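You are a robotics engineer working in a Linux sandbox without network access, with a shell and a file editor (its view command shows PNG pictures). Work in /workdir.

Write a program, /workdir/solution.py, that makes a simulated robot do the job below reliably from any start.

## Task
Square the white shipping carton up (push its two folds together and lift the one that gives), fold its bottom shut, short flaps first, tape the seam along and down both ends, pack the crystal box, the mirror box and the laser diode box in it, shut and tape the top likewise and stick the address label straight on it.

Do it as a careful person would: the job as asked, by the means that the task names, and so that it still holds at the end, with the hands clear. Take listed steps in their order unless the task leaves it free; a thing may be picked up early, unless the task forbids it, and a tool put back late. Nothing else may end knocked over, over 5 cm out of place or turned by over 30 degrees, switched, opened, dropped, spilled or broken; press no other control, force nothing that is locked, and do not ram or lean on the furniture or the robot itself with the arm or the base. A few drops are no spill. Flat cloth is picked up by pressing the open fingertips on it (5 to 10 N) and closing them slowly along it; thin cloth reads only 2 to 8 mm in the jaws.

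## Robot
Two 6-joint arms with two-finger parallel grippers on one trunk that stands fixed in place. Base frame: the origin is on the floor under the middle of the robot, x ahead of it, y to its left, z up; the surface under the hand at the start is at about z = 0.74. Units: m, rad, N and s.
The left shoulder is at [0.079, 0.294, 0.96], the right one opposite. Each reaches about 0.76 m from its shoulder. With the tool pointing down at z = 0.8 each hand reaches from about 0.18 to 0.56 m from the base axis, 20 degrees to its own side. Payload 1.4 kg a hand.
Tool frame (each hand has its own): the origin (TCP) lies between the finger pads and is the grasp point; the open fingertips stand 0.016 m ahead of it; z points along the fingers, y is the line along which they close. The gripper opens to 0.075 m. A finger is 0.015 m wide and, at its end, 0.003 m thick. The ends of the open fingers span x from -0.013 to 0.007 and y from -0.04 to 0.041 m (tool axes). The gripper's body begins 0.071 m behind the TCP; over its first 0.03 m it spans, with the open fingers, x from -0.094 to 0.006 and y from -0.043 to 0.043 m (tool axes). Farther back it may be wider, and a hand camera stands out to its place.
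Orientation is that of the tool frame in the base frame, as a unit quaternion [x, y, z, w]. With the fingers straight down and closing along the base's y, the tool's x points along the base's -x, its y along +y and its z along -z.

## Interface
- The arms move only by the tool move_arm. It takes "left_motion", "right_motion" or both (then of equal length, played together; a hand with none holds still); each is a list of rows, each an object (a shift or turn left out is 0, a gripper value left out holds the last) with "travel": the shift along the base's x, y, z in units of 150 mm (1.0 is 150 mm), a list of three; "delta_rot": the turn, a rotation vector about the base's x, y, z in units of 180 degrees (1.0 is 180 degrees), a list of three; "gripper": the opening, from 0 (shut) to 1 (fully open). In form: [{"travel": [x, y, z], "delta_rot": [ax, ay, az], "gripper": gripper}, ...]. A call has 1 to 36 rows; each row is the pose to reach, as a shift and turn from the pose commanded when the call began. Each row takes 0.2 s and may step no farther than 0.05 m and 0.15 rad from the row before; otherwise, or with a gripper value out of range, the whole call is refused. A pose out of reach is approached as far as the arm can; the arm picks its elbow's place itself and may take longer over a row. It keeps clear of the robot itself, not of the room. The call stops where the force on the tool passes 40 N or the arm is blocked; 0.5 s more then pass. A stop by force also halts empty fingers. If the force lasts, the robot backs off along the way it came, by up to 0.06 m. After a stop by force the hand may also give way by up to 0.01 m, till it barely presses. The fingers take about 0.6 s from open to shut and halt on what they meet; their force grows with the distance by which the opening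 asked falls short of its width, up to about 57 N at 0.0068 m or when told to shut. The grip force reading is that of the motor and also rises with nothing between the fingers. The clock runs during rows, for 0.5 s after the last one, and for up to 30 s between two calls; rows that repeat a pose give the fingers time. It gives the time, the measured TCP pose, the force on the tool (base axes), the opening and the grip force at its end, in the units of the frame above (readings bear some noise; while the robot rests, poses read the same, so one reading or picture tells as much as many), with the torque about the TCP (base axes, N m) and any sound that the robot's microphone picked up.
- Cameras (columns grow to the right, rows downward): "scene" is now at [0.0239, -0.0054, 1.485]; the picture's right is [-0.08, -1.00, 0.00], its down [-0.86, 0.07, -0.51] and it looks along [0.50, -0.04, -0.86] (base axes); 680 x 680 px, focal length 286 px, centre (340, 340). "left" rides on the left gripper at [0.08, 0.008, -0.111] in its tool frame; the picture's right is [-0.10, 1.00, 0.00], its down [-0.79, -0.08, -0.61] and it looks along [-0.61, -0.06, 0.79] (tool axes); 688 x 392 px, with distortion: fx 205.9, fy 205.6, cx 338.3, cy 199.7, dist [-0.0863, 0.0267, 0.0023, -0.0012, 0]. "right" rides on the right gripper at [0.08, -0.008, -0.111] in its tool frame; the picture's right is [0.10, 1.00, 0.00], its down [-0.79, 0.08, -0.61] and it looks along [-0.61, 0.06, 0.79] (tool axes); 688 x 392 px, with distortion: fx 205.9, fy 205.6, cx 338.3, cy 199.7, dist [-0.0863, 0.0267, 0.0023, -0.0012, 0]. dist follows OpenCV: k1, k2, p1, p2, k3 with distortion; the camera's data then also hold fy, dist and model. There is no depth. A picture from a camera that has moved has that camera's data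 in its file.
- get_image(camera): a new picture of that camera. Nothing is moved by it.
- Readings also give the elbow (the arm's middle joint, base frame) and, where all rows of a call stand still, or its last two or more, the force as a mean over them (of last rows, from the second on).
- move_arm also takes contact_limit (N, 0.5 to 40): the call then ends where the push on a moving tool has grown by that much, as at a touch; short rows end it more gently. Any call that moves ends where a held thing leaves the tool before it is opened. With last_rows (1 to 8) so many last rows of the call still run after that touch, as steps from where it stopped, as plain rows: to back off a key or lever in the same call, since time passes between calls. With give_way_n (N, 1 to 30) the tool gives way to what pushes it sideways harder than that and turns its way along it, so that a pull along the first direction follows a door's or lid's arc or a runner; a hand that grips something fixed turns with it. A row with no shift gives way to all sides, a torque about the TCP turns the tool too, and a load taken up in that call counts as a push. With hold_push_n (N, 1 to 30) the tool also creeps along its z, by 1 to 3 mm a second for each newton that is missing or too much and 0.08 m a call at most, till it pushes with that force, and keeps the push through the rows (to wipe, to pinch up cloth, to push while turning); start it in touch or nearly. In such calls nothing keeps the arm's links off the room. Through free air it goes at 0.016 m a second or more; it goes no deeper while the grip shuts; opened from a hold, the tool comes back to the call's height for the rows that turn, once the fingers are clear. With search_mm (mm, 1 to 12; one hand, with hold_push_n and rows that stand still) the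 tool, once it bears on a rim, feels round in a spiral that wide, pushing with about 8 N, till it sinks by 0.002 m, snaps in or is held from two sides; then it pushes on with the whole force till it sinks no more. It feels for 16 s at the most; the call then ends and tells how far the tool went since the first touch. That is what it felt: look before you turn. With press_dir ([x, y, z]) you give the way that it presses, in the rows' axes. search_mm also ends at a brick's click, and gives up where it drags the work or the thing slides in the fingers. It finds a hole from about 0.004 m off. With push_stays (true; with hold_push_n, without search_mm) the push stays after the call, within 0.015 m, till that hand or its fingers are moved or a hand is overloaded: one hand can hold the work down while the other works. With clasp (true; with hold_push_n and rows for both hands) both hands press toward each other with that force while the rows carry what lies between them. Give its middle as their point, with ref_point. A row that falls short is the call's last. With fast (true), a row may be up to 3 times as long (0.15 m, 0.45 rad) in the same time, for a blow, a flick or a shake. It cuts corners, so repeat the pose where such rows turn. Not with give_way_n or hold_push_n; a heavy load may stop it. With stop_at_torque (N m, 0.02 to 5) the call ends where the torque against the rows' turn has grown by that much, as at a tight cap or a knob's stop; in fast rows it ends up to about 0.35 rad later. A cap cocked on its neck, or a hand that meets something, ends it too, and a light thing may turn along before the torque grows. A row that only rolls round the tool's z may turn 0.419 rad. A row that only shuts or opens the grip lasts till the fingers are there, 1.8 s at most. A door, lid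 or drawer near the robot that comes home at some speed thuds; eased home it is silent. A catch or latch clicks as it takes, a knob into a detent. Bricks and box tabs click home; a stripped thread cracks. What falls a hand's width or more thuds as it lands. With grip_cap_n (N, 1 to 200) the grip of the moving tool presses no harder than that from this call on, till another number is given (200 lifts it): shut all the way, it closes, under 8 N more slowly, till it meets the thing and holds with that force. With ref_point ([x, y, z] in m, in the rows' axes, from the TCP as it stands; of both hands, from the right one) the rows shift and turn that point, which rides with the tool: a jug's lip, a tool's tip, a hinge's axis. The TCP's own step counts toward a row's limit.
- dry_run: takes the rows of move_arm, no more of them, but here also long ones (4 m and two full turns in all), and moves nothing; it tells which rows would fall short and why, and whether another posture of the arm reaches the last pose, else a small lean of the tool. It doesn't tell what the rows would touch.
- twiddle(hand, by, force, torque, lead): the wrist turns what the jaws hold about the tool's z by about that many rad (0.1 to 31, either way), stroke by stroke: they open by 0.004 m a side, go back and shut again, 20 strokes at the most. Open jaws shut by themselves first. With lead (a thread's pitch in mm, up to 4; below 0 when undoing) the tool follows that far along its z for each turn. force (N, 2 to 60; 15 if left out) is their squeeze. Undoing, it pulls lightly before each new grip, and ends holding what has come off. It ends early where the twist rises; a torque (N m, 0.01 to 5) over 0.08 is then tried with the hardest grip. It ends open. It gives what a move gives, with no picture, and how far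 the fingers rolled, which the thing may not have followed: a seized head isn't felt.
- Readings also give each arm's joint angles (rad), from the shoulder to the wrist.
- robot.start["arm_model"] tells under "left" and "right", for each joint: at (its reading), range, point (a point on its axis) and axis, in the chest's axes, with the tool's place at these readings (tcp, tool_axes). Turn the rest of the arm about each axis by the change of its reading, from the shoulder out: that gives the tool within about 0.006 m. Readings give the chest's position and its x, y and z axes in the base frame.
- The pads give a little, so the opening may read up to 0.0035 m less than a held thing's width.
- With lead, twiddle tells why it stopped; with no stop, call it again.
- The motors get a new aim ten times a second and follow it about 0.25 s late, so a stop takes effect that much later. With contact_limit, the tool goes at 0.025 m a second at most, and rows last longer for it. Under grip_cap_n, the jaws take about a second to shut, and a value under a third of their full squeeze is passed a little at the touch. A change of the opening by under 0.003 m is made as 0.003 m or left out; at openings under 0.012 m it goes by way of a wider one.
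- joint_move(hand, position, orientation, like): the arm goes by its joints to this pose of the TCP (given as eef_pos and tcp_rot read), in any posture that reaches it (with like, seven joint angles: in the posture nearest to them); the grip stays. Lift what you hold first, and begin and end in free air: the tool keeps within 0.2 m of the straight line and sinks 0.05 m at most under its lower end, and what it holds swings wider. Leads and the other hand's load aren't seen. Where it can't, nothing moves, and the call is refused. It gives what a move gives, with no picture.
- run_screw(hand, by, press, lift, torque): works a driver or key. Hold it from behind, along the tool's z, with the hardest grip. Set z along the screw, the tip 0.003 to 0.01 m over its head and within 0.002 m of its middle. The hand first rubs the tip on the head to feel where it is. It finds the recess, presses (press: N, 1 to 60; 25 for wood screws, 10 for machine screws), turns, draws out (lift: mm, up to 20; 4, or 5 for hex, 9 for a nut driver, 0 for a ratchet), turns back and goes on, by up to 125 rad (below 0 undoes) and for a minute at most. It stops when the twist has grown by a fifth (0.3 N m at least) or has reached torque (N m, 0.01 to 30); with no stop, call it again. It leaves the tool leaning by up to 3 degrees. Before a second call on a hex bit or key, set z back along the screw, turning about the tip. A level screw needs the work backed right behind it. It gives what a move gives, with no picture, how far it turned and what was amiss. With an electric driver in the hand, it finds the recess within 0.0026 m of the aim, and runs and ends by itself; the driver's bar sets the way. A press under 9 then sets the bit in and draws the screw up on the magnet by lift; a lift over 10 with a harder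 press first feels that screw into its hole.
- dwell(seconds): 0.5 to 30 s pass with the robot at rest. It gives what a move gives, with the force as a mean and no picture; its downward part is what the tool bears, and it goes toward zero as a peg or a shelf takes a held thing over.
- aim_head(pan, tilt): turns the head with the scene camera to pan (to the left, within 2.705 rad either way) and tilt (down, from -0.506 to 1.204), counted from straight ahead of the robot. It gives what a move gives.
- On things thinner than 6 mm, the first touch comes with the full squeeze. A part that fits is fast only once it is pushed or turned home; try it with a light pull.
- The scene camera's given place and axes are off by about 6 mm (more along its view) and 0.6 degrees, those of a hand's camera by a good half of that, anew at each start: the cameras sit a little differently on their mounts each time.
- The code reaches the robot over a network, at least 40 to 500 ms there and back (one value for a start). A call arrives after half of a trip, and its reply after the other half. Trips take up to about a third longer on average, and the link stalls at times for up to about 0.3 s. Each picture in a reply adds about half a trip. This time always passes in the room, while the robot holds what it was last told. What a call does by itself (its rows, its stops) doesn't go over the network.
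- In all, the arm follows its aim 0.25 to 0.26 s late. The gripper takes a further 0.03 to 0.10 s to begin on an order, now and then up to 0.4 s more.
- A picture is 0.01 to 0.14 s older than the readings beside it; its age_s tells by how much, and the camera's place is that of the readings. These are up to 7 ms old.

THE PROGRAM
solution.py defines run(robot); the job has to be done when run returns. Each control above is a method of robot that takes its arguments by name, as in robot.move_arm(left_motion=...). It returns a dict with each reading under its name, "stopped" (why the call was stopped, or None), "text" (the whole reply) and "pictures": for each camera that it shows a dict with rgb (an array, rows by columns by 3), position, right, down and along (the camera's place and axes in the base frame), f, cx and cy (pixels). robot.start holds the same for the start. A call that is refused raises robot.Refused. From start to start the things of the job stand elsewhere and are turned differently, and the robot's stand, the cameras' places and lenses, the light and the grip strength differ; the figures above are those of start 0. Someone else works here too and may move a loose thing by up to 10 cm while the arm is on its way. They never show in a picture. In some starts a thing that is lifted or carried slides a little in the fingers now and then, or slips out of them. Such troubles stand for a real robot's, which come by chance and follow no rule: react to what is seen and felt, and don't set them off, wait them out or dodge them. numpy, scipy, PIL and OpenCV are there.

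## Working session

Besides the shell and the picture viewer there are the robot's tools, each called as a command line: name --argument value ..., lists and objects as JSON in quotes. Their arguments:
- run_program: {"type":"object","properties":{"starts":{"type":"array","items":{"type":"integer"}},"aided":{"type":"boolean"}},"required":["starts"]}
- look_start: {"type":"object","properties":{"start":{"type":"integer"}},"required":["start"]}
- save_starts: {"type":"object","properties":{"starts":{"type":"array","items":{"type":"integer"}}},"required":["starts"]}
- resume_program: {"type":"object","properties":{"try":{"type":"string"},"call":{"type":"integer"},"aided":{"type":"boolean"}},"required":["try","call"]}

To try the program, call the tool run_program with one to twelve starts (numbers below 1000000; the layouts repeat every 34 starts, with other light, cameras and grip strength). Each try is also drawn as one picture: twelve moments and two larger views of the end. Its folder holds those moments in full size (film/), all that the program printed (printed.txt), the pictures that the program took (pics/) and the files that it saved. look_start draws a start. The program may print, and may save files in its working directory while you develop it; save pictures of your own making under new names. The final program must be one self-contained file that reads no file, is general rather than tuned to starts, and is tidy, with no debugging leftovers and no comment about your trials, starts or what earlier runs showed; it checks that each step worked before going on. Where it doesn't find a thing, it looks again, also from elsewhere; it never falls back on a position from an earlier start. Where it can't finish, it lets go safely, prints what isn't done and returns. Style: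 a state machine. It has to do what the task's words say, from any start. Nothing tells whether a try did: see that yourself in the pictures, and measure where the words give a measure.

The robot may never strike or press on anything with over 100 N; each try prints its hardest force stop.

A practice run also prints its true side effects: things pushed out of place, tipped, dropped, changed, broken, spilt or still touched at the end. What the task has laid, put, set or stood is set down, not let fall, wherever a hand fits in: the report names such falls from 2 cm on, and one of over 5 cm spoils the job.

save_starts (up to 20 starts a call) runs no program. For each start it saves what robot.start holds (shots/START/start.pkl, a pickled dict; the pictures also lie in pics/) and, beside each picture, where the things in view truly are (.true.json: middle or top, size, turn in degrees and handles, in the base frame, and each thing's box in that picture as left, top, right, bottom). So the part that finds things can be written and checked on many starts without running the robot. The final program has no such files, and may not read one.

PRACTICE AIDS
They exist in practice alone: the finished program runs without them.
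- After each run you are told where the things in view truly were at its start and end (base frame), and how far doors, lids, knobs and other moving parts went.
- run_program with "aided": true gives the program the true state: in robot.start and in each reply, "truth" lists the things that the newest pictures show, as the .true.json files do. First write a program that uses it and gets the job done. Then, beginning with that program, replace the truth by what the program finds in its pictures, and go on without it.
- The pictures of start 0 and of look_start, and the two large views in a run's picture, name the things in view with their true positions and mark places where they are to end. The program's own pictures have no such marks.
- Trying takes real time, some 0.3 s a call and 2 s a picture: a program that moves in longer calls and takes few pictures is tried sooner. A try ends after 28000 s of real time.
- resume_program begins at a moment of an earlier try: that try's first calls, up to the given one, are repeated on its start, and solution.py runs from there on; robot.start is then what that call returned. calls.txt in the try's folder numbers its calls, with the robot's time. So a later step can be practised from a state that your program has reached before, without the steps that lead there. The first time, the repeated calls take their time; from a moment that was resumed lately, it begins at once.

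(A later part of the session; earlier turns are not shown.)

run_program --starts '[223,224,225,226,227,228]'

```text
start 223: the program ran to its end; ended at 1416 s after 702 calls; force stops 1, the hardest at 40 N; side effects: none; picture: runs/171_start223/film.png
truly, at the start (base frame, m): crystal box middle [0.378, 0.076, 0.757], turned -38.0 degrees; white shipping carton inside top [0.434, -0.122, 0.818], turned -108.0 degrees; mirror box middle [0.506, 0.037, 0.757], turned -86.0 degrees; laser diode box middle [0.479, 0.206, 0.755], turned -70.0 degrees; address label middle [0.622, 0.098, 0.815], turned -90.0 degrees; white shipping carton back bottom flap middle [0.347, -0.251, 0.751], turned to 0.0 degrees (shut 90.0, open 0.0); white shipping carton front bottom flap middle [0.392, -0.108, 0.742], turned to 0.0 degrees (shut 90.0, open 0.0); white shipping carton left bottom flap middle [0.406, -0.076, 0.748], turned to 0.0 degrees (shut 90.0, open 0.0); white shipping carton back wall middle [0.431, -0.278, 0.751], turned to 178.0 degrees (shut 90.0, open 0.0); white shipping carton left wall middle [0.487, -0.102, 0.748], turned to 2.0 degrees (shut 90.0, open 0.0); white shipping carton back top flap middle [0.516, -0.305, 0.751], turned to 0.0 degrees (shut 90.0, open 0.0); white shipping carton front top flap middle [0.561, -0.162, 0.742], turned to 0.0 degrees (shut 90.0, open 0.0); white shipping carton left top flap middle [0.568, -0.127, 0.748], turned to 0.0 degrees (shut 90.0, open 0.0); red tape gun middle [0.539, -0.453, 0.769], turned 17.0 degrees; label feeder middle [0.648, 0.098, 0.777], turned -90.0 degrees
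truly, at the end (base frame, m): white shipping carton middle [0.512, -0.144, 0.792], turned -93.0 degrees; address label middle [0.465, -0.147, 0.845], turned 178.0 degrees; white shipping carton right wall middle [0.429, -0.251, 0.792], turned to 90.4 degrees (shut 90.0, open 0.0); white shipping carton right top flap middle [0.432, -0.213, 0.839], turned to 89.8 degrees (shut 90.0, open 0.0); red tape gun middle [0.533, -0.452, 0.769], turned 15.0 degrees; white shipping carton back top flap middle [0.397, -0.137, 0.843], turned to 90.1 degrees (shut 90.0, open 0.0); white shipping carton back wall middle [0.359, -0.135, 0.792], turned to 89.6 degrees (shut 90.0, open 0.0); white shipping carton left wall middle [0.441, -0.028, 0.792], turned to 90.4 degrees (shut 90.0, open 0.0)
truly, parts that move: white shipping carton back bottom flap turns from 90 (shut) to 0 (open) degrees: 0 at the start, -20.7 to 90.3 on the way, 90 at the end; white shipping carton front bottom flap turns from 90 (shut) to 0 (open) degrees: 0 at the start, -10.1 to 90.3 on the way, 90 at the end; white shipping carton left bottom flap turns from 90 (shut) to 0 (open) degrees: 0 at the start, -0.2 to 95.7 on the way, 89.7 at the end; white shipping carton back wall turns from 90 (shut) to 0 (open) degrees: 178 at the start, 45 to 178 on the way, 89.6 at the end; white shipping carton left wall turns from 90 (shut) to 0 (open) degrees: 2 at the start, 2 to 135 on the way, 90.4 at the end; white shipping carton back top flap turns from 90 (shut) to 0 (open) degrees: 0 at the start, -19.9 to 90.3 on the way, 90.1 at the end; white shipping carton front top flap turns from 90 (shut) to 0 (open) degrees: 0 at the start, -10.3 to 90.3 on the way, 90.1 at the end; white shipping carton left top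 flap turns from 90 (shut) to 0 (open) degrees: 0 at the start, 0 to 100.4 on the way, 89.8 at the end
square_up: the arm was stopped (stopped in row 4 (left hand): the force on the tool passed its limit at 40 N (the readings are from after the stop); the commanded pose is now the measured one)
The job is done.

start 224: the program ran to its end; ended at 1326 s after 696 calls; force stops 0; side effects: none; picture: runs/171_start224/film.png
truly, at the start (base frame, m): white shipping carton middle [0.41, -0.111, 0.742], turned -88.0 degrees; crystal box middle [0.315, 0.209, 0.757], turned 171.0 degrees; white shipping carton inside top [0.365, -0.113, 0.818], turned -88.0 degrees; mirror box middle [0.371, 0.118, 0.757], turned -10.0 degrees; laser diode box middle [0.462, 0.199, 0.755], turned 42.0 degrees; address label middle [0.578, 0.125, 0.815], turned -105.0 degrees; white shipping carton front bottom flap middle [0.321, -0.114, 0.742], turned to 0.0 degrees (shut 90.0, open 0.0); white shipping carton left bottom flap middle [0.324, -0.079, 0.748], turned to 0.0 degrees (shut 90.0, open 0.0); white shipping carton left wall middle [0.409, -0.076, 0.748], turned to 2.0 degrees (shut 90.0, open 0.0); white shipping carton back bottom flap middle [0.326, -0.264, 0.751], turned to 0.0 degrees (shut 90.0, open 0.0); white shipping carton back wall middle [0.415, -0.261, 0.751], turned to 178.0 degrees (shut 90.0, open 0.0); white shipping carton left top flap middle [0.493, -0.073, 0.748], turned to 0.0 degrees (shut 90.0, open 0.0); white shipping carton front top flap middle [0.498, -0.108, 0.742], turned to 0.0 degrees (shut 90.0, open 0.0); label feeder middle [0.604, 0.119, 0.777], turned -105.0 degrees; white shipping carton back top flap middle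 [0.503, -0.258, 0.751], turned to 0.0 degrees (shut 90.0, open 0.0)
truly, at the end (base frame, m): white shipping carton middle [0.515, -0.145, 0.792], turned -95.0 degrees; address label middle [0.467, -0.143, 0.845], turned 176.0 degrees; white shipping carton right wall middle [0.429, -0.251, 0.792], turned to 89.7 degrees (shut 90.0, open 0.0); white shipping carton right top flap middle [0.432, -0.213, 0.839], turned to 89.8 degrees (shut 90.0, open 0.0); white shipping carton back top flap middle [0.4, -0.137, 0.843], turned to 90.1 degrees (shut 90.0, open 0.0); red tape gun middle [0.553, -0.5, 0.769], turned -5.0 degrees; white shipping carton back wall middle [0.362, -0.134, 0.792], turned to 90.3 degrees (shut 90.0, open 0.0); white shipping carton left wall middle [0.447, -0.028, 0.792], turned to 89.7 degrees (shut 90.0, open 0.0)
truly, parts that move: white shipping carton front bottom flap turns from 90 (shut) to 0 (open) degrees: 0 at the start, -1.4 to 90.3 on the way, 90 at the end; white shipping carton left bottom flap turns from 90 (shut) to 0 (open) degrees: 0 at the start, -0.9 to 96.6 on the way, 89.7 at the end; white shipping carton left wall turns from 90 (shut) to 0 (open) degrees: 2 at the start, 2 to 135 on the way, 89.7 at the end; white shipping carton back bottom flap turns from 90 (shut) to 0 (open) degrees: 0 at the start, -22.1 to 90.3 on the way, 90 at the end; white shipping carton back wall turns from 90 (shut) to 0 (open) degrees: 178 at the start, 45 to 178 on the way, 90.3 at the end; white shipping carton left top flap turns from 90 (shut) to 0 (open) degrees: 0 at the start, -0.4 to 98.6 on the way, 89.8 at the end; white shipping carton front top flap turns from 90 (shut) to 0 (open) degrees: 0 at the start, -11.1 to 90.3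 on the way, 90.1 at the end; white shipping carton back top flap turns from 90 (shut) to 0 (open) degrees: 0 at the start, -21 to 90.3 on the way, 90.1 at the end
pack: the arm was stopped (stopped in row 1 (left hand): the held thing left the tool; the commanded pose is now the measured one)
stick_label: the label is still on the feeder
The job is done.

start 225: the program ran to its end; ended at 1253 s after 648 calls; force stops 0; side effects: none; picture: runs/171_start225/film.png
truly, at the start (base frame, m): white shipping carton middle [0.335, -0.019, 0.742], turned -62.0 degrees; crystal box middle [0.458, 0.381, 0.757], turned -109.0 degrees; white shipping carton inside top [0.295, -0.04, 0.818], turned -62.0 degrees; mirror box middle [0.347, 0.241, 0.757], turned -78.0 degrees; laser diode box middle [0.242, 0.257, 0.755], turned -59.0 degrees; address label middle [0.441, 0.209, 0.815], turned -92.0 degrees; white shipping carton left bottom flap middle [0.243, -0.028, 0.748], turned to 0.0 degrees (shut 90.0, open 0.0); white shipping carton left wall middle [0.318, 0.012, 0.748], turned to 2.0 degrees (shut 90.0, open 0.0); white shipping carton front bottom flap middle [0.256, -0.061, 0.742], turned to 0.0 degrees (shut 90.0, open 0.0); white shipping carton left top flap middle [0.393, 0.051, 0.748], turned to 0.0 degrees (shut 90.0, open 0.0); white shipping carton front top flap middle [0.413, 0.022, 0.742], turned to 0.0 degrees (shut 90.0, open 0.0); white shipping carton back bottom flap middle [0.326, -0.193, 0.751], turned to 0.0 degrees (shut 90.0, open 0.0); white shipping carton back wall middle [0.405, -0.152, 0.751], turned to 178.0 degrees (shut 90.0, open 0.0); white shipping carton back top flap middle [0.483, -0.11, 0.751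], turned to 0.0 degrees (shut 90.0, open 0.0); label feeder middle [0.467, 0.208, 0.777], turned -92.0 degrees; leaflet middle [0.676, -0.007, 0.873], turned -92.0 degrees
truly, at the end (base frame, m): white shipping carton middle [0.515, -0.147, 0.792], turned -95.0 degrees; address label middle [0.467, -0.153, 0.845], turned 177.0 degrees; red tape gun middle [0.403, -0.426, 0.769], turned -2.0 degrees; label feeder middle [0.467, 0.208, 0.777], turned -92.0 degrees; white shipping carton right wall middle [0.429, -0.251, 0.792], turned to 90.2 degrees (shut 90.0, open 0.0); white shipping carton right top flap middle [0.433, -0.213, 0.839], turned to 89.7 degrees (shut 90.0, open 0.0); white shipping carton back top flap middle [0.4, -0.136, 0.843], turned to 90.0 degrees (shut 90.0, open 0.0); white shipping carton back wall middle [0.362, -0.133, 0.792], turned to 89.8 degrees (shut 90.0, open 0.0); white shipping carton left wall middle [0.448, -0.028, 0.792], turned to 90.2 degrees (shut 90.0, open 0.0)
truly, parts that move: white shipping carton left bottom flap turns from 90 (shut) to 0 (open) degrees: 0 at the start, -0.4 to 90.8 on the way, 89.7 at the end; white shipping carton left wall turns from 90 (shut) to 0 (open) degrees: 2 at the start, 2 to 135 on the way, 90.2 at the end; white shipping carton front bottom flap turns from 90 (shut) to 0 (open) degrees: 0 at the start, -1.4 to 90.3 on the way, 90 at the end; white shipping carton left top flap turns from 90 (shut) to 0 (open) degrees: 0 at the start, -1.6 to 97.6 on the way, 89.7 at the end; white shipping carton front top flap turns from 90 (shut) to 0 (open) degrees: 0 at the start, -10.6 to 90.3 on the way, 90 at the end; white shipping carton back bottom flap turns from 90 (shut) to 0 (open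) degrees: 0 at the start, -20 to 90.3 on the way, 90 at the end; white shipping carton back wall turns from 90 (shut) to 0 (open) degrees: 178 at the start, 45 to 178 on the way, 89.8 at the end; white shipping carton back top flap turns from 90 (shut) to 0 (open) degrees: 0 at the start, -19.5 to 90.3 on the way, 90 at the end
The job is done.

start 226: the program ran to its end; ended at 1510 s after 741 calls; force stops 0; side effects: none; picture: runs/171_start226/film.png
truly, at the start (base frame, m): white shipping carton middle [0.464, -0.148, 0.742], turned -104.0 degrees; crystal box middle [0.335, 0.057, 0.757], turned 5.0 degrees; white shipping carton inside top [0.421, -0.138, 0.818], turned -104.0 degrees; mirror box middle [0.465, 0.055, 0.757], turned 162.0 degrees; laser diode box middle [0.395, 0.178, 0.755], turned -122.0 degrees; address label middle [0.544, 0.237, 0.815], turned -89.0 degrees; white shipping carton front bottom flap middle [0.378, -0.127, 0.742], turned to 0.0 degrees (shut 90.0, open 0.0); white shipping carton left bottom flap middle [0.391, -0.094, 0.748], turned to 0.0 degrees (shut 90.0, open 0.0); white shipping carton back bottom flap middle [0.342, -0.272, 0.751], turned to 0.0 degrees (shut 90.0, open 0.0); white shipping carton left wall middle [0.473, -0.114, 0.748], turned to 2.0 degrees (shut 90.0, open 0.0); label feeder middle [0.57, 0.238, 0.777], turned -89.0 degrees; white shipping carton back wall middle [0.428, -0.294, 0.751], turned to 178.0 degrees (shut 90.0, open 0.0); white shipping carton left top flap middle [0.555, -0.135, 0.748], turned to 0.0 degrees (shut 90.0, open 0.0); white shipping carton front top flap middle [0.551, -0.17, 0.742], turned to 0.0 degrees (shut 90.0, open 0.0); white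 shipping carton back top flap middle [0.514, -0.315, 0.751], turned to 0.0 degrees (shut 90.0, open 0.0)
truly, at the end (base frame, m): white shipping carton middle [0.515, -0.145, 0.792], turned -95.0 degrees; address label middle [0.469, -0.145, 0.845], turned 177.0 degrees; white shipping carton right wall middle [0.428, -0.25, 0.792], turned to 89.6 degrees (shut 90.0, open 0.0); white shipping carton right top flap middle [0.432, -0.212, 0.839], turned to 89.8 degrees (shut 90.0, open 0.0); label feeder middle [0.57, 0.238, 0.777], turned -89.0 degrees; white shipping carton back top flap middle [0.4, -0.136, 0.843], turned to 90.1 degrees (shut 90.0, open 0.0); red tape gun middle [0.558, -0.459, 0.769], turned 16.0 degrees; white shipping carton back wall middle [0.362, -0.132, 0.792], turned to 90.4 degrees (shut 90.0, open 0.0)
truly, parts that move: white shipping carton front bottom flap turns from 90 (shut) to 0 (open) degrees: 0 at the start, -0.8 to 90.3 on the way, 90 at the end; white shipping carton left bottom flap turns from 90 (shut) to 0 (open) degrees: 0 at the start, -0.2 to 97.3 on the way, 89.7 at the end; white shipping carton back bottom flap turns from 90 (shut) to 0 (open) degrees: 0 at the start, -21 to 90.3 on the way, 90 at the end; white shipping carton left wall turns from 90 (shut) to 0 (open) degrees: 2 at the start, 2 to 135 on the way, 89.6 at the end; white shipping carton back wall turns from 90 (shut) to 0 (open) degrees: 178 at the start, 45 to 178 on the way, 90.4 at the end; white shipping carton left top flap turns from 90 (shut) to 0 (open) degrees: 0 at the start, 0 to 99.5 on the way, 89.8 at the end; white shipping carton front top flap turns from 90 (shut) to 0 (open) degrees: 0 at the start, -10.7 to 90.3 on the way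, 90.2 at the end; white shipping carton back top flap turns from 90 (shut) to 0 (open) degrees: 0 at the start, -20.5 to 90.3 on the way, 90.1 at the end
pack: the arm was stopped (stopped in row 3 (left hand): the held thing left the tool; the commanded pose is now the measured one)
tape: the arm was stopped (stopped in row 25 (right hand): the held thing left the tool; the commanded pose is now the measured one)
tape: the tape gun had to be dragged within reach
The job is done.

start 227: the program ran to its end; ended at 1408 s after 691 calls; force stops 0; side effects: none; picture: runs/171_start227/film.png
truly, at the start (base frame, m): white shipping carton middle [0.395, -0.004, 0.742], turned -113.0 degrees; crystal box middle [0.351, 0.317, 0.757], turned 160.0 degrees; white shipping carton inside top [0.354, 0.013, 0.818], turned -113.0 degrees; mirror box middle [0.438, 0.241, 0.757], turned -12.0 degrees; laser diode box middle [0.276, 0.195, 0.755], turned -55.0 degrees; address label middle [0.53, 0.256, 0.815], turned -91.0 degrees; white shipping carton front bottom flap middle [0.313, 0.03, 0.742], turned to 0.0 degrees (shut 90.0, open 0.0); white shipping carton left bottom flap middle [0.33, 0.061, 0.748], turned to 0.0 degrees (shut 90.0, open 0.0); white shipping carton back bottom flap middle [0.255, -0.108, 0.751], turned to 0.0 degrees (shut 90.0, open 0.0); white shipping carton left wall middle [0.408, 0.028, 0.748], turned to 2.0 degrees (shut 90.0, open 0.0); white shipping carton back wall middle [0.337, -0.142, 0.751], turned to 178.0 degrees (shut 90.0, open 0.0); white shipping carton left top flap middle [0.487, -0.005, 0.748], turned to 0.0 degrees (shut 90.0, open 0.0); white shipping carton front top flap middle [0.477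, -0.039, 0.742], turned to 0.0 degrees (shut 90.0, open 0.0); label feeder middle [0.556, 0.256, 0.777], turned -91.0 degrees; white shipping carton back top flap middle [0.419, -0.177, 0.751], turned to 0.0 degrees (shut 90.0, open 0.0); leaflet middle [0.676, -0.064, 0.873], turned -87.0 degrees
truly, at the end (base frame, m): white shipping carton middle [0.516, -0.145, 0.792], turned -97.0 degrees; address label middle [0.465, -0.143, 0.845], turned 174.0 degrees; red tape gun middle [0.449, -0.42, 0.769], turned 21.0 degrees; white shipping carton right wall middle [0.426, -0.247, 0.792], turned to 89.8 degrees (shut 90.0, open 0.0); white shipping carton right top flap middle [0.43, -0.209, 0.839], turned to 89.8 degrees (shut 90.0, open 0.0); label feeder middle [0.556, 0.256, 0.777], turned -91.0 degrees; white shipping carton back top flap middle [0.401, -0.131, 0.843], turned to 90.1 degrees (shut 90.0, open 0.0); white shipping carton back wall middle [0.363, -0.127, 0.792], turned to 90.2 degrees (shut 90.0, open 0.0)
truly, parts that move: white shipping carton front bottom flap turns from 90 (shut) to 0 (open) degrees: 0 at the start, -9.8 to 90.3 on the way, 90 at the end; white shipping carton left bottom flap turns from 90 (shut) to 0 (open) degrees: 0 at the start, -0.3 to 96.6 on the way, 89.7 at the end; white shipping carton back bottom flap turns from 90 (shut) to 0 (open) degrees: 0 at the start, -21.3 to 90.3 on the way, 90 at the end; white shipping carton left wall turns from 90 (shut) to 0 (open) degrees: 2 at the start, 2 to 135 on the way, 89.8 at the end; white shipping carton back wall turns from 90 (shut) to 0 (open) degrees: 178 at the start, 45 to 178 on the way, 90.2 at the end; white shipping carton left top flap turns from 90 (shut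) to 0 (open) degrees: 0 at the start, -0.2 to 97.5 on the way, 89.8 at the end; white shipping carton front top flap turns from 90 (shut) to 0 (open) degrees: 0 at the start, -10.9 to 90.3 on the way, 90.1 at the end; white shipping carton back top flap turns from 90 (shut) to 0 (open) degrees: 0 at the start, -21 to 90.3 on the way, 90.1 at the end
square_up: the fold did not give
pack: the crystal box is not in the fingers
The job is done.

start 228: the program ran to its end; ended at 1537 s after 636 calls; force stops 0; side effects: none; picture: runs/171_start228/film.png
truly, at the start (base frame, m): white shipping carton middle [0.319, 0.002, 0.742], turned -69.0 degrees; crystal box middle [0.339, 0.307, 0.757], turned 72.0 degrees; white shipping carton inside top [0.277, -0.013, 0.818], turned -69.0 degrees; mirror box middle [0.391, 0.2, 0.757], turned -175.0 degrees; laser diode box middle [0.228, 0.179, 0.755], turned 152.0 degrees; address label middle [0.49, 0.161, 0.815], turned -76.0 degrees; white shipping carton front bottom flap middle [0.236, -0.029, 0.742], turned to 0.0 degrees (shut 90.0, open 0.0); white shipping carton left bottom flap middle [0.227, 0.005, 0.748], turned to 0.0 degrees (shut 90.0, open 0.0); white shipping carton left wall middle [0.307, 0.035, 0.748], turned to 2.0 degrees (shut 90.0, open 0.0); white shipping carton back bottom flap middle [0.289, -0.169, 0.751], turned to 0.0 degrees (shut 90.0, open 0.0); white shipping carton back wall middle [0.372, -0.138, 0.751], turned to 178.0 degrees (shut 90.0, open 0.0); label feeder middle [0.516, 0.167, 0.777], turned -76.0 degrees; white shipping carton left top flap middle [0.386, 0.065, 0.748], turned to 0.0 degrees (shut 90.0, open 0.0); white shipping carton front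 top flap middle [0.402, 0.034, 0.742], turned to 0.0 degrees (shut 90.0, open 0.0); white shipping carton back top flap middle [0.455, -0.107, 0.751], turned to 0.0 degrees (shut 90.0, open 0.0)
truly, at the end (base frame, m): white shipping carton middle [0.514, -0.146, 0.792], turned -96.0 degrees; address label middle [0.466, -0.14, 0.845], turned 176.0 degrees; red tape gun middle [0.361, -0.468, 0.769], turned 31.0 degrees; white shipping carton right wall middle [0.426, -0.249, 0.792], turned to 90.5 degrees (shut 90.0, open 0.0); white shipping carton right top flap middle [0.431, -0.211, 0.839], turned to 89.8 degrees (shut 90.0, open 0.0); label feeder middle [0.516, 0.167, 0.777], turned -76.0 degrees; white shipping carton back top flap middle [0.399, -0.133, 0.843], turned to 90.1 degrees (shut 90.0, open 0.0); white shipping carton back wall middle [0.361, -0.13, 0.792], turned to 89.5 degrees (shut 90.0, open 0.0)
truly, parts that move: white shipping carton front bottom flap turns from 90 (shut) to 0 (open) degrees: 0 at the start, -0.3 to 90.3 on the way, 90 at the end; white shipping carton left bottom flap turns from 90 (shut) to 0 (open) degrees: 0 at the start, -0.2 to 93.9 on the way, 89.7 at the end; white shipping carton left wall turns from 90 (shut) to 0 (open) degrees: 2 at the start, 2 to 135 on the way, 90.5 at the end; white shipping carton back bottom flap turns from 90 (shut) to 0 (open) degrees: 0 at the start, -21.5 to 90.3 on the way, 90 at the end; white shipping carton back wall turns from 90 (shut) to 0 (open) degrees: 178 at the start, 45 to 178 on the way, 89.5 at the end; white shipping carton left top flap turns from 90 (shut) to 0 (open) degrees: 0 at the start, -0.2 to 96.9 on the way, 89.8 at the end; white shipping carton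 front top flap turns from 90 (shut) to 0 (open) degrees: 0 at the start, -10.1 to 90.3 on the way, 90.1 at the end; white shipping carton back top flap turns from 90 (shut) to 0 (open) degrees: 0 at the start, -21 to 90.3 on the way, 90.1 at the end
The job is done.
```

```bash
cd /workdir && cp solution.py dev/final_2.py && python3 dev/ends.py runs/171_start22{3,4,5,6,7,8}; cat dev/ends.py; ls runs/171_start223 runs/171_start223/film
```

```text
"""ends.py RUNPREFIX... : the last scene picture of each try, cropped, and the wall checks"""
import sys,glob,cv2,numpy as np,os
rows=[]
for d in sorted(sum((glob.glob(f'/workdir/runs/{a}*') for a in sys.argv[1:]),[])):
    if not os.path.isdir(d+'/film'): continue
    a=cv2.imread(sorted(glob.glob(d+'/pics/*scene.png'),key=lambda f:int(f.split('/')[-1].split('_')[0]))[-1])[225:375,190:550]
    rows.append(cv2.putText(cv2.resize(a,None,fx=1.4,fy=1.4,interpolation=cv2.INTER_CUBIC),d.split('start')[-1],(5,20),0,.7,(0,0,255),2))
while len(rows)%3: rows.append(0*rows[0])
cv2.imwrite('/tmp/t.png',np.vstack([np.hstack(rows[i:i+3]) for i in range(0,len(rows),3)]))
runs/171_start223:
calls.txt
film
film.png
pics
printed.txt
solution.py

runs/171_start223/film:
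00_0s.png
01_263s.png
02_584s.png
03_720s.png
04_833s.png
05_1010s.png
06_1143s.png
07_1190s.png
08_1272s.png
09_1281s.png
10_1326s.png
11_1416s.pngTraceback (most recent call last):
  File "/workdir/dev/ends.py", line 9, in <module>
    cv2.imwrite('/tmp/t.png',np.vstack([np.hstack(rows[i:i+3]) for i in range(0,len(rows),3)]))
                             ~~~~~~~~~^^^^^^^^^^^^^^^^^^^^^^^^^^^^^^^^^^^^^^^^^^^^^^^^^^^^^^^^
    return _nx.concatenate(arrs, 0, dtype=dtype, casting=casting)
           ~~~~~~~~~~~~~~~^^^^^^^^^^^^^^^^^^^^^^^^^^^^^^^^^^^^^^^
ValueError: need at least one array to concatenate
```

View /tmp/t.png

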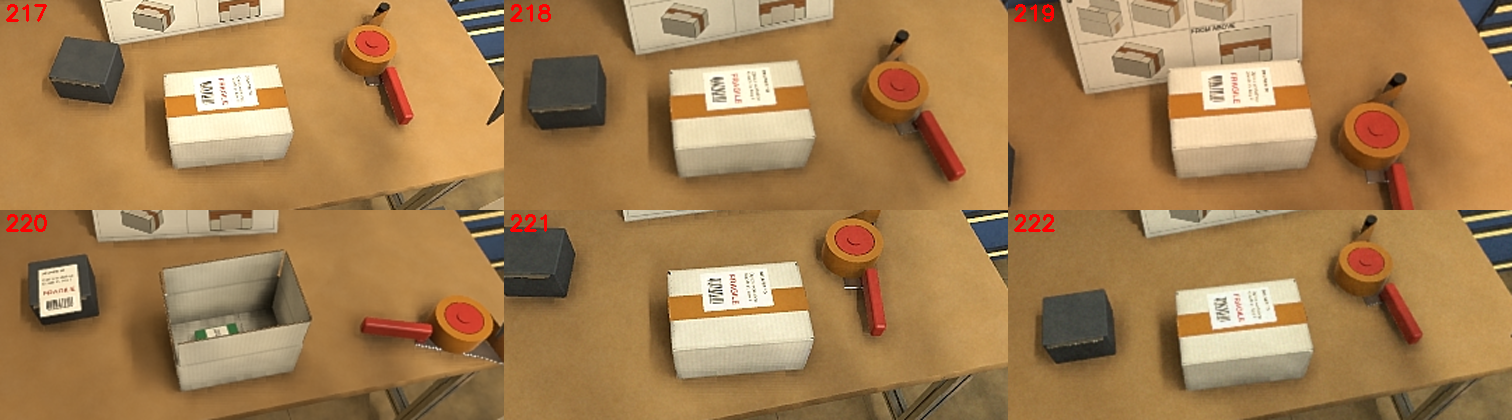

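```bash
cd /workdir && python3 dev/ends.py 171_
```

```text
(no output)
```

View /tmp/t.png

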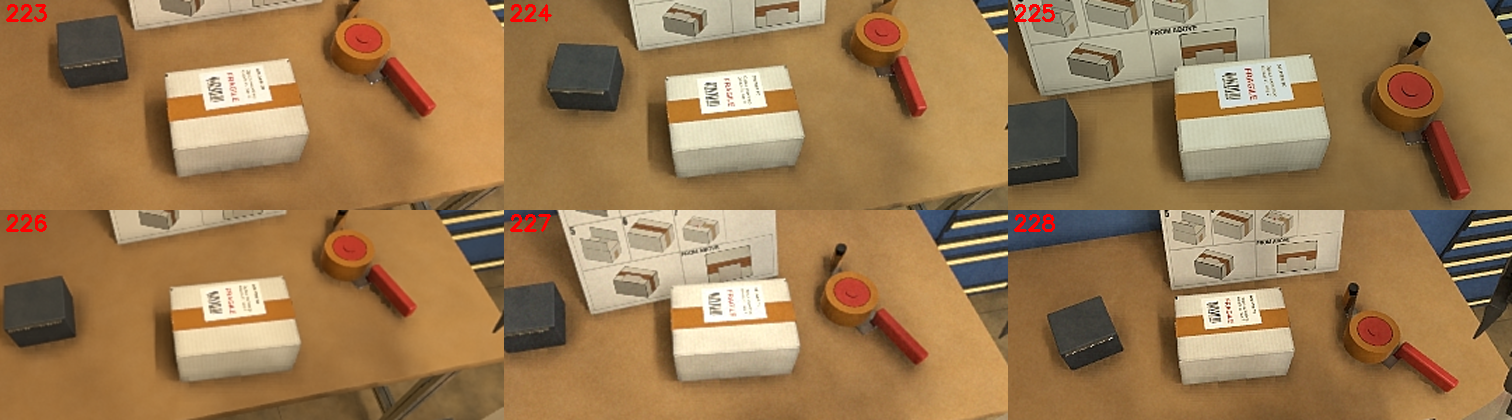

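View /workdir/runs/171_start226/film.png

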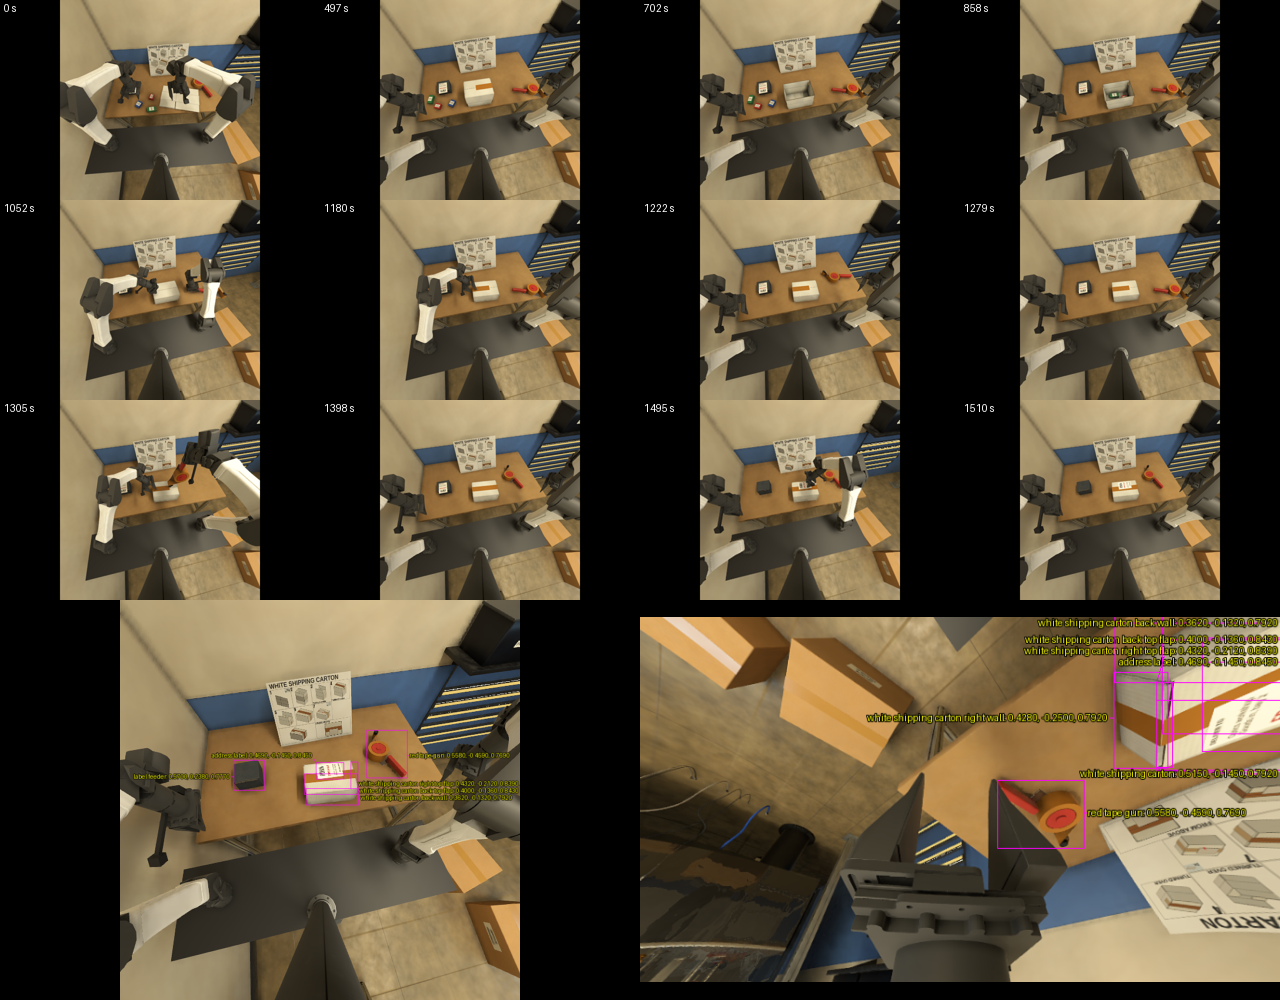

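run_program --starts '[229,230,231,232,233,234]'

```text
start 229: the program ran to its end; ended at 1456 s after 695 calls; force stops 0; side effects: none; picture: runs/172_start229/film.png
truly, at the start (base frame, m): crystal box middle [0.397, 0.147, 0.757], turned -160.0 degrees; white shipping carton inside top [0.485, -0.056, 0.818], turned -103.0 degrees; mirror box middle [0.549, 0.171, 0.757], turned -31.0 degrees; laser diode box middle [0.5, 0.272, 0.755], turned 18.0 degrees; address label middle [0.686, 0.099, 0.815], turned -83.0 degrees; white shipping carton back bottom flap middle [0.407, -0.191, 0.751], turned to 0.0 degrees (shut 90.0, open 0.0); white shipping carton front bottom flap middle [0.442, -0.046, 0.742], turned to 0.0 degrees (shut 90.0, open 0.0); white shipping carton right bottom flap middle [0.403, -0.227, 0.744], turned to -0.0 degrees (shut 90.0, open 0.0); white shipping carton left bottom flap middle [0.453, -0.012, 0.748], turned to 0.0 degrees (shut 90.0, open 0.0); white shipping carton back wall middle [0.494, -0.212, 0.751], turned to 178.0 degrees (shut 90.0, open 0.0); white shipping carton left wall middle [0.536, -0.032, 0.748], turned to 2.0 degrees (shut 90.0, open 0.0); white shipping carton back top flap middle [0.58, -0.232, 0.751], turned to 0.0 degrees (shut 90.0, open 0.0); label feeder middle [0.712, 0.102, 0.777], turned -83.0 degrees; white shipping carton left top flap middle [0.619, -0.051, 0.748], turned to 0.0 degrees (shut 90.0, open 0.0); white shipping carton front top flap middle [0.615, -0.086, 0.742], turned to 0.0 degrees (shut 90.0, open 0.0)
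truly, at the end (base frame, m): white shipping carton middle [0.517, -0.141, 0.792], turned -97.0 degrees; address label middle [0.47, -0.138, 0.845], turned 175.0 degrees; white shipping carton right wall middle [0.428, -0.244, 0.792], turned to 89.8 degrees (shut 90.0, open 0.0); white shipping carton right top flap middle [0.432, -0.206, 0.839], turned to 89.8 degrees (shut 90.0, open 0.0); white shipping carton back top flap middle [0.402, -0.128, 0.843], turned to 90.1 degrees (shut 90.0, open 0.0); white shipping carton back wall middle [0.365, -0.124, 0.792], turned to 90.2 degrees (shut 90.0, open 0.0)
truly, parts that move: white shipping carton back bottom flap turns from 90 (shut) to 0 (open) degrees: 0 at the start, -21 to 90.3 on the way, 90 at the end; white shipping carton front bottom flap turns from 90 (shut) to 0 (open) degrees: 0 at the start, -8.7 to 90.3 on the way, 90 at the end; white shipping carton right bottom flap turns from 90 (shut) to 0 (open) degrees: -0 at the start, -0.1 to 97.5 on the way, 89.7 at the end; white shipping carton left bottom flap turns from 90 (shut) to 0 (open) degrees: 0 at the start, 0 to 95.9 on the way, 89.7 at the end; white shipping carton back wall turns from 90 (shut) to 0 (open) degrees: 178 at the start, 45 to 178 on the way, 90.2 at the end; white shipping carton left wall turns from 90 (shut) to 0 (open) degrees: 2 at the start, 2 to 135 on the way, 89.8 at the end; white shipping carton back top flap turns from 90 (shut) to 0 (open) degrees: 0 at the start, -20.4 to 90.3 on the way, 90.1 at the end; white shipping carton left top flap turns from 90 (shut) to 0 (open) degrees: 0 at the start, -0.6 to 97.8 on the way, 89.8 at the end
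square_up: the fold did not give
The job is done.

start 230: the program ran to its end; ended at 1609 s after 757 calls; force stops 0; side effects: none; picture: runs/172_start230/film.png
truly, at the start (base frame, m): white shipping carton middle [0.427, -0.15, 0.742], turned -80.0 degrees; crystal box middle [0.475, 0.247, 0.757], turned 133.0 degrees; white shipping carton inside top [0.383, -0.157, 0.818], turned -80.0 degrees; mirror box middle [0.308, 0.156, 0.757], turned -72.0 degrees; laser diode box middle [0.328, 0.061, 0.755], turned -135.0 degrees; address label middle [0.582, 0.09, 0.815], turned -111.0 degrees; white shipping carton left bottom flap middle [0.337, -0.13, 0.748], turned to 0.0 degrees (shut 90.0, open 0.0); white shipping carton front bottom flap middle [0.339, -0.165, 0.742], turned to 0.0 degrees (shut 90.0, open 0.0); white shipping carton left wall middle [0.421, -0.115, 0.748], turned to 2.0 degrees (shut 90.0, open 0.0); white shipping carton back bottom flap middle [0.365, -0.313, 0.751], turned to 0.0 degrees (shut 90.0, open 0.0); white shipping carton left top flap middle [0.505, -0.1, 0.748], turned to 0.0 degrees (shut 90.0, open 0.0); white shipping carton back wall middle [0.453, -0.297, 0.751], turned to 178.0 degrees (shut 90.0, open 0.0); white shipping carton front top flap middle [0.514, -0.134, 0.742], turned to 0.0 degrees (shut 90.0, open 0.0); label feeder middle [0.606, 0.081, 0.777], turned -111.0 degrees; white shipping carton back top flap middle [0.54, -0.282, 0.751], turned to 0.0 degrees (shut 90.0, open 0.0)
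truly, at the end (base frame, m): white shipping carton middle [0.515, -0.144, 0.792], turned -96.0 degrees; address label middle [0.468, -0.137, 0.845], turned 176.0 degrees; white shipping carton right wall middle [0.427, -0.247, 0.792], turned to 90.2 degrees (shut 90.0, open 0.0); white shipping carton right top flap middle [0.431, -0.209, 0.839], turned to 89.8 degrees (shut 90.0, open 0.0); red tape gun middle [0.501, -0.504, 0.769], turned -15.0 degrees; white shipping carton back top flap middle [0.4, -0.132, 0.843], turned to 90.2 degrees (shut 90.0, open 0.0); white shipping carton back wall middle [0.362, -0.128, 0.792], turned to 89.8 degrees (shut 90.0, open 0.0)
truly, parts that move: white shipping carton left bottom flap turns from 90 (shut) to 0 (open) degrees: 0 at the start, -0.3 to 96.1 on the way, 89.7 at the end; white shipping carton front bottom flap turns from 90 (shut) to 0 (open) degrees: 0 at the start, -1.4 to 90.3 on the way, 90 at the end; white shipping carton left wall turns from 90 (shut) to 0 (open) degrees: 2 at the start, 2 to 135 on the way, 90.2 at the end; white shipping carton back bottom flap turns from 90 (shut) to 0 (open) degrees: 0 at the start, -22.3 to 90.3 on the way, 90 at the end; white shipping carton left top flap turns from 90 (shut) to 0 (open) degrees: 0 at the start, 0 to 97.6 on the way, 89.8 at the end; white shipping carton back wall turns from 90 (shut) to 0 (open) degrees: 178 at the start, 45 to 178 on the way, 89.8 at the end; white shipping carton front top flap turns from 90 (shut) to 0 (open) degrees: 0 at the start, -10.8 to 90.3 on the way, 90.2 at the end; white shipping carton back top flap turns from 90 (shut) to 0 (open) degrees: 0 at the start, -23.2 to 90.3 on the way, 90.2 at the end
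tape: the arm was stopped (stopped in row 4 (right hand): the held thing left the tool; the commanded pose is now the measured one)
tape: the arm was stopped (stopped in row 4 (right hand): the held thing left the tool; the commanded pose is now the measured one)
tape: the arm was stopped (stopped in row 1 (right hand): the held thing left the tool; the commanded pose is now the measured one)
The job is done.

start 231: the program ran to its end; ended at 1352 s after 699 calls; force stops 0; side effects: none; picture: runs/172_start231/film.png
truly, at the start (base frame, m): crystal box middle [0.447, 0.303, 0.757], turned -175.0 degrees; white shipping carton inside top [0.437, -0.063, 0.818], turned -121.0 degrees; mirror box middle [0.318, 0.203, 0.757], turned 174.0 degrees; laser diode box middle [0.404, 0.111, 0.755], turned 3.0 degrees; address label middle [0.588, 0.117, 0.815], turned -94.0 degrees; white shipping carton back bottom flap middle [0.323, -0.169, 0.751], turned to 0.0 degrees (shut 90.0, open 0.0); white shipping carton front bottom flap middle [0.399, -0.04, 0.742], turned to 0.0 degrees (shut 90.0, open 0.0); white shipping carton left bottom flap middle [0.42, -0.012, 0.748], turned to 0.0 degrees (shut 90.0, open 0.0); white shipping carton right bottom flap middle [0.308, -0.201, 0.744], turned to -0.0 degrees (shut 90.0, open 0.0); white shipping carton back wall middle [0.399, -0.214, 0.751], turned to 178.0 degrees (shut 90.0, open 0.0); white shipping carton left wall middle [0.493, -0.055, 0.748], turned to 2.0 degrees (shut 90.0, open 0.0); white shipping carton back top flap middle [0.476, -0.259, 0.751], turned to 0.0 degrees (shut 90.0, open 0.0); white shipping carton front top flap middle [0.552, -0.13, 0.742], turned to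 0.0 degrees (shut 90.0, open 0.0); white shipping carton left top flap middle [0.566, -0.098, 0.748], turned to 0.0 degrees (shut 90.0, open 0.0); label feeder middle [0.614, 0.115, 0.777], turned -94.0 degrees
truly, at the end (base frame, m): white shipping carton middle [0.515, -0.146, 0.792], turned -96.0 degrees; address label middle [0.468, -0.143, 0.845], turned 175.0 degrees; white shipping carton right wall middle [0.426, -0.249, 0.792], turned to 89.9 degrees (shut 90.0, open 0.0); white shipping carton right top flap middle [0.43, -0.211, 0.839], turned to 89.8 degrees (shut 90.0, open 0.0); red tape gun middle [0.509, -0.453, 0.769], turned 25.0 degrees; white shipping carton back top flap middle [0.4, -0.134, 0.843], turned to 90.1 degrees (shut 90.0, open 0.0); white shipping carton back wall middle [0.362, -0.13, 0.792], turned to 90.1 degrees (shut 90.0, open 0.0)
truly, parts that move: white shipping carton back bottom flap turns from 90 (shut) to 0 (open) degrees: 0 at the start, -21.2 to 90.3 on the way, 90 at the end; white shipping carton front bottom flap turns from 90 (shut) to 0 (open) degrees: 0 at the start, -0.6 to 90.3 on the way, 90 at the end; white shipping carton left bottom flap turns from 90 (shut) to 0 (open) degrees: 0 at the start, -0.4 to 96.3 on the way, 89.7 at the end; white shipping carton right bottom flap turns from 90 (shut) to 0 (open) degrees: -0 at the start, -0 to 101.7 on the way, 89.7 at the end; white shipping carton back wall turns from 90 (shut) to 0 (open) degrees: 178 at the start, 45 to 178 on the way, 90.1 at the end; white shipping carton left wall turns from 90 (shut) to 0 (open) degrees: 2 at the start, 2 to 135 on the way, 89.9 at the end; white shipping carton back top flap turns from 90 (shut) to 0 (open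) degrees: 0 at the start, -20.5 to 90.3 on the way, 90.1 at the end; white shipping carton front top flap turns from 90 (shut) to 0 (open) degrees: 0 at the start, -10.1 to 90.3 on the way, 90.1 at the end
make_room: the laser diode box is not in the fingers
square_up: the fold did not give
The job is done.

start 232: the program ran to its end; ended at 1277 s after 655 calls; force stops 0; side effects: none; picture: runs/172_start232/film.png
truly, at the start (base frame, m): crystal box middle [0.421, 0.22, 0.757], turned -127.0 degrees; white shipping carton inside top [0.506, -0.08, 0.818], turned -109.0 degrees; mirror box middle [0.557, 0.129, 0.757], turned 83.0 degrees; laser diode box middle [0.419, 0.094, 0.755], turned -60.0 degrees; address label middle [0.679, 0.121, 0.815], turned -98.0 degrees; white shipping carton back bottom flap middle [0.416, -0.208, 0.751], turned to 0.0 degrees (shut 90.0, open 0.0); white shipping carton right bottom flap middle [0.408, -0.243, 0.744], turned to -0.0 degrees (shut 90.0, open 0.0); white shipping carton back wall middle [0.5, -0.237, 0.751], turned to 178.0 degrees (shut 90.0, open 0.0); white shipping carton front bottom flap middle [0.464, -0.066, 0.742], turned to 0.0 degrees (shut 90.0, open 0.0); white shipping carton left bottom flap middle [0.479, -0.034, 0.748], turned to 0.0 degrees (shut 90.0, open 0.0); white shipping carton left wall middle [0.559, -0.061, 0.748], turned to 2.0 degrees (shut 90.0, open 0.0); white shipping carton back top flap middle [0.584, -0.265, 0.751], turned to 0.0 degrees (shut 90.0, open 0.0); white shipping carton front top flap middle [0.632, -0.123, 0.742], turned to 0.0 degrees (shut 90.0, open 0.0); white shipping carton left top flap middle [0.64, -0.088, 0.748], turned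 to 0.0 degrees (shut 90.0, open 0.0); red tape gun middle [0.619, -0.452, 0.769], turned -3.0 degrees
truly, at the end (base frame, m): white shipping carton middle [0.516, -0.143, 0.792], turned -94.0 degrees; address label middle [0.465, -0.148, 0.845], turned 177.0 degrees; white shipping carton right wall middle [0.431, -0.249, 0.792], turned to 89.7 degrees (shut 90.0, open 0.0); white shipping carton right top flap middle [0.434, -0.211, 0.839], turned to 89.8 degrees (shut 90.0, open 0.0); white shipping carton back top flap middle [0.4, -0.135, 0.843], turned to 90.1 degrees (shut 90.0, open 0.0); white shipping carton back wall middle [0.362, -0.133, 0.792], turned to 90.3 degrees (shut 90.0, open 0.0)
truly, parts that move: white shipping carton back bottom flap turns from 90 (shut) to 0 (open) degrees: 0 at the start, -21.5 to 90.3 on the way, 90 at the end; white shipping carton right bottom flap turns from 90 (shut) to 0 (open) degrees: -0 at the start, -0 to 97.7 on the way, 89.7 at the end; white shipping carton back wall turns from 90 (shut) to 0 (open) degrees: 178 at the start, 45 to 178 on the way, 90.3 at the end; white shipping carton front bottom flap turns from 90 (shut) to 0 (open) degrees: 0 at the start, -8.9 to 90.3 on the way, 90 at the end; white shipping carton left bottom flap turns from 90 (shut) to 0 (open) degrees: 0 at the start, -0.5 to 95.6 on the way, 89.7 at the end; white shipping carton left wall turns from 90 (shut) to 0 (open) degrees: 2 at the start, 2 to 135 on the way, 89.7 at the end; white shipping carton back top flap turns from 90 (shut) to 0 (open) degrees: 0 at the start, -22 to 90.3 on the way, 90.1 at the end; white shipping carton front top flap turns from 90 (shut) to 0 (open) degrees: 0 at the start, -9.8 to 90.3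 on the way, 90.1 at the end
The job is done.

start 233: the program ran to its end; ended at 1367 s after 694 calls; force stops 0; side effects: none; picture: runs/172_start233/film.png
truly, at the start (base frame, m): white shipping carton middle [0.387, -0.159, 0.742], turned -10.0 degrees; crystal box middle [0.402, 0.272, 0.757], turned -15.0 degrees; white shipping carton inside top [0.379, -0.203, 0.818], turned -10.0 degrees; mirror box middle [0.518, 0.239, 0.757], turned -128.0 degrees; laser diode box middle [0.386, 0.068, 0.755], turned -96.0 degrees; address label middle [0.602, 0.085, 0.815], turned -97.0 degrees; white shipping carton left wall middle [0.353, -0.153, 0.748], turned to 2.0 degrees (shut 90.0, open 0.0); white shipping carton left top flap middle [0.368, -0.069, 0.748], turned to 0.0 degrees (shut 90.0, open 0.0); white shipping carton left bottom flap middle [0.338, -0.236, 0.748], turned to 0.0 degrees (shut 90.0, open 0.0); white shipping carton front top flap middle [0.403, -0.072, 0.742], turned to 0.0 degrees (shut 90.0, open 0.0); white shipping carton front bottom flap middle [0.371, -0.247, 0.742], turned to 0.0 degrees (shut 90.0, open 0.0); white shipping carton back wall middle [0.535, -0.186, 0.751], turned to 178.0 degrees (shut 90.0, open 0.0); white shipping carton back top flap middle [0.55, -0.098, 0.751], turned to 0.0 degrees (shut 90.0, open 0.0); white shipping carton back bottom flap middle [0.519, -0.273, 0.751], turned to 0.0 degrees (shut 90.0, open 0.0); label feeder middle [0.628, 0.082, 0.777], turned -97.0 degrees; red tape gun middle [0.455, -0.405, 0.769], turned -9.0 degrees
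truly, at the end (base frame, m): white shipping carton middle [0.511, -0.144, 0.792], turned -95.0 degrees; address label middle [0.464, -0.145, 0.845], turned 177.0 degrees; red tape gun middle [0.447, -0.407, 0.769], turned -10.0 degrees; white shipping carton right wall middle [0.423, -0.248, 0.792], turned to 89.9 degrees (shut 90.0, open 0.0); white shipping carton right top flap middle [0.427, -0.21, 0.839], turned to 89.8 degrees (shut 90.0, open 0.0); white shipping carton back top flap middle [0.396, -0.133, 0.843], turned to 90.1 degrees (shut 90.0, open 0.0); white shipping carton back wall middle [0.358, -0.129, 0.792], turned to 90.1 degrees (shut 90.0, open 0.0); white shipping carton left wall middle [0.445, -0.025, 0.792], turned to 89.9 degrees (shut 90.0, open 0.0)
truly, parts that move: white shipping carton left wall turns from 90 (shut) to 0 (open) degrees: 2 at the start, 2 to 135 on the way, 89.9 at the end; white shipping carton left top flap turns from 90 (shut) to 0 (open) degrees: 0 at the start, 0 to 98.5 on the way, 89.8 at the end; white shipping carton left bottom flap turns from 90 (shut) to 0 (open) degrees: 0 at the start, -0.4 to 94 on the way, 89.7 at the end; white shipping carton front top flap turns from 90 (shut) to 0 (open) degrees: 0 at the start, -10.2 to 90.3 on the way, 90.2 at the end; white shipping carton front bottom flap turns from 90 (shut) to 0 (open) degrees: 0 at the start, -9.9 to 90.3 on the way, 90 at the end; white shipping carton back wall turns from 90 (shut) to 0 (open) degrees: 178 at the start, 45 to 178 on the way, 90.1 at the end; white shipping carton back top flap turns from 90 (shut) to 0 (open) degrees: 0 at the start, -21.2 to 90.3 on the way, 90.1 at the end; white shipping carton back bottom flap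 turns from 90 (shut) to 0 (open) degrees: 0 at the start, -21.3 to 90.3 on the way, 90 at the end
The job is done.

start 234: the program ran to its end; ended at 1368 s after 697 calls; force stops 0; side effects: none; picture: runs/172_start234/film.png
truly, at the start (base frame, m): white shipping carton middle [0.46, -0.092, 0.742], turned -83.0 degrees; crystal box middle [0.415, 0.219, 0.757], turned -165.0 degrees; white shipping carton inside top [0.416, -0.098, 0.818], turned -83.0 degrees; mirror box middle [0.327, 0.182, 0.757], turned -108.0 degrees; laser diode box middle [0.435, 0.098, 0.755], turned -30.0 degrees; address label middle [0.602, 0.1, 0.815], turned -103.0 degrees; white shipping carton front bottom flap middle [0.372, -0.103, 0.742], turned to 0.0 degrees (shut 90.0, open 0.0); white shipping carton left bottom flap middle [0.372, -0.068, 0.748], turned to 0.0 degrees (shut 90.0, open 0.0); white shipping carton back bottom flap middle [0.39, -0.252, 0.751], turned to 0.0 degrees (shut 90.0, open 0.0); white shipping carton left wall middle [0.456, -0.058, 0.748], turned to 2.0 degrees (shut 90.0, open 0.0); white shipping carton back wall middle [0.479, -0.241, 0.751], turned to 178.0 degrees (shut 90.0, open 0.0); white shipping carton left top flap middle [0.54, -0.047, 0.748], turned to 0.0 degrees (shut 90.0, open 0.0); white shipping carton front top flap middle [0.548, -0.082, 0.742], turned to 0.0 degrees (shut 90.0, open 0.0); white shipping carton back top flap middle [0.567, -0.23, 0.751], turned to 0.0 degrees (shut 90.0, open 0.0); label feeder middle [0.627, 0.094, 0.777], turned -103.0 degrees; red tape gun middle [0.45, -0.479, 0.769], turned 4.0 degrees
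truly, at the end (base frame, m): white shipping carton middle [0.516, -0.14, 0.792], turned -95.0 degrees; address label middle [0.464, -0.139, 0.845], turned 176.0 degrees; red tape gun middle [0.447, -0.479, 0.769], turned 2.0 degrees; white shipping carton right wall middle [0.43, -0.246, 0.792], turned to 89.3 degrees (shut 90.0, open 0.0); white shipping carton right top flap middle [0.433, -0.208, 0.839], turned to 89.7 degrees (shut 90.0, open 0.0); white shipping carton back top flap middle [0.401, -0.132, 0.843], turned to 90.0 degrees (shut 90.0, open 0.0); white shipping carton back wall middle [0.363, -0.129, 0.792], turned to 90.7 degrees (shut 90.0, open 0.0); white shipping carton left wall middle [0.449, -0.023, 0.792], turned to 89.3 degrees (shut 90.0, open 0.0)
truly, parts that move: white shipping carton front bottom flap turns from 90 (shut) to 0 (open) degrees: 0 at the start, -9 to 90.3 on the way, 90 at the end; white shipping carton left bottom flap turns from 90 (shut) to 0 (open) degrees: 0 at the start, -0.2 to 96.6 on the way, 89.7 at the end; white shipping carton back bottom flap turns from 90 (shut) to 0 (open) degrees: 0 at the start, -21.2 to 90.3 on the way, 90 at the end; white shipping carton left wall turns from 90 (shut) to 0 (open) degrees: 2 at the start, 2 to 135 on the way, 89.3 at the end; white shipping carton back wall turns from 90 (shut) to 0 (open) degrees: 178 at the start, 45 to 178 on the way, 90.7 at the end; white shipping carton left top flap turns from 90 (shut) to 0 (open) degrees: 0 at the start, -0.2 to 98.6 on the way, 89.7 at the end; white shipping carton front top flap turns from 90 (shut) to 0 (open) degrees: 0 at the start, -11.1 to 90.2 on the way, 90 at the end; white shipping carton back top flap turns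 from 90 (shut) to 0 (open) degrees: 0 at the start, -19.6 to 90.3 on the way, 90 at the end
square_up: the fold did not give
The job is done.
```

```bash
cd /workdir && python3 dev/ends.py 172_
```

```text
(no output)
```

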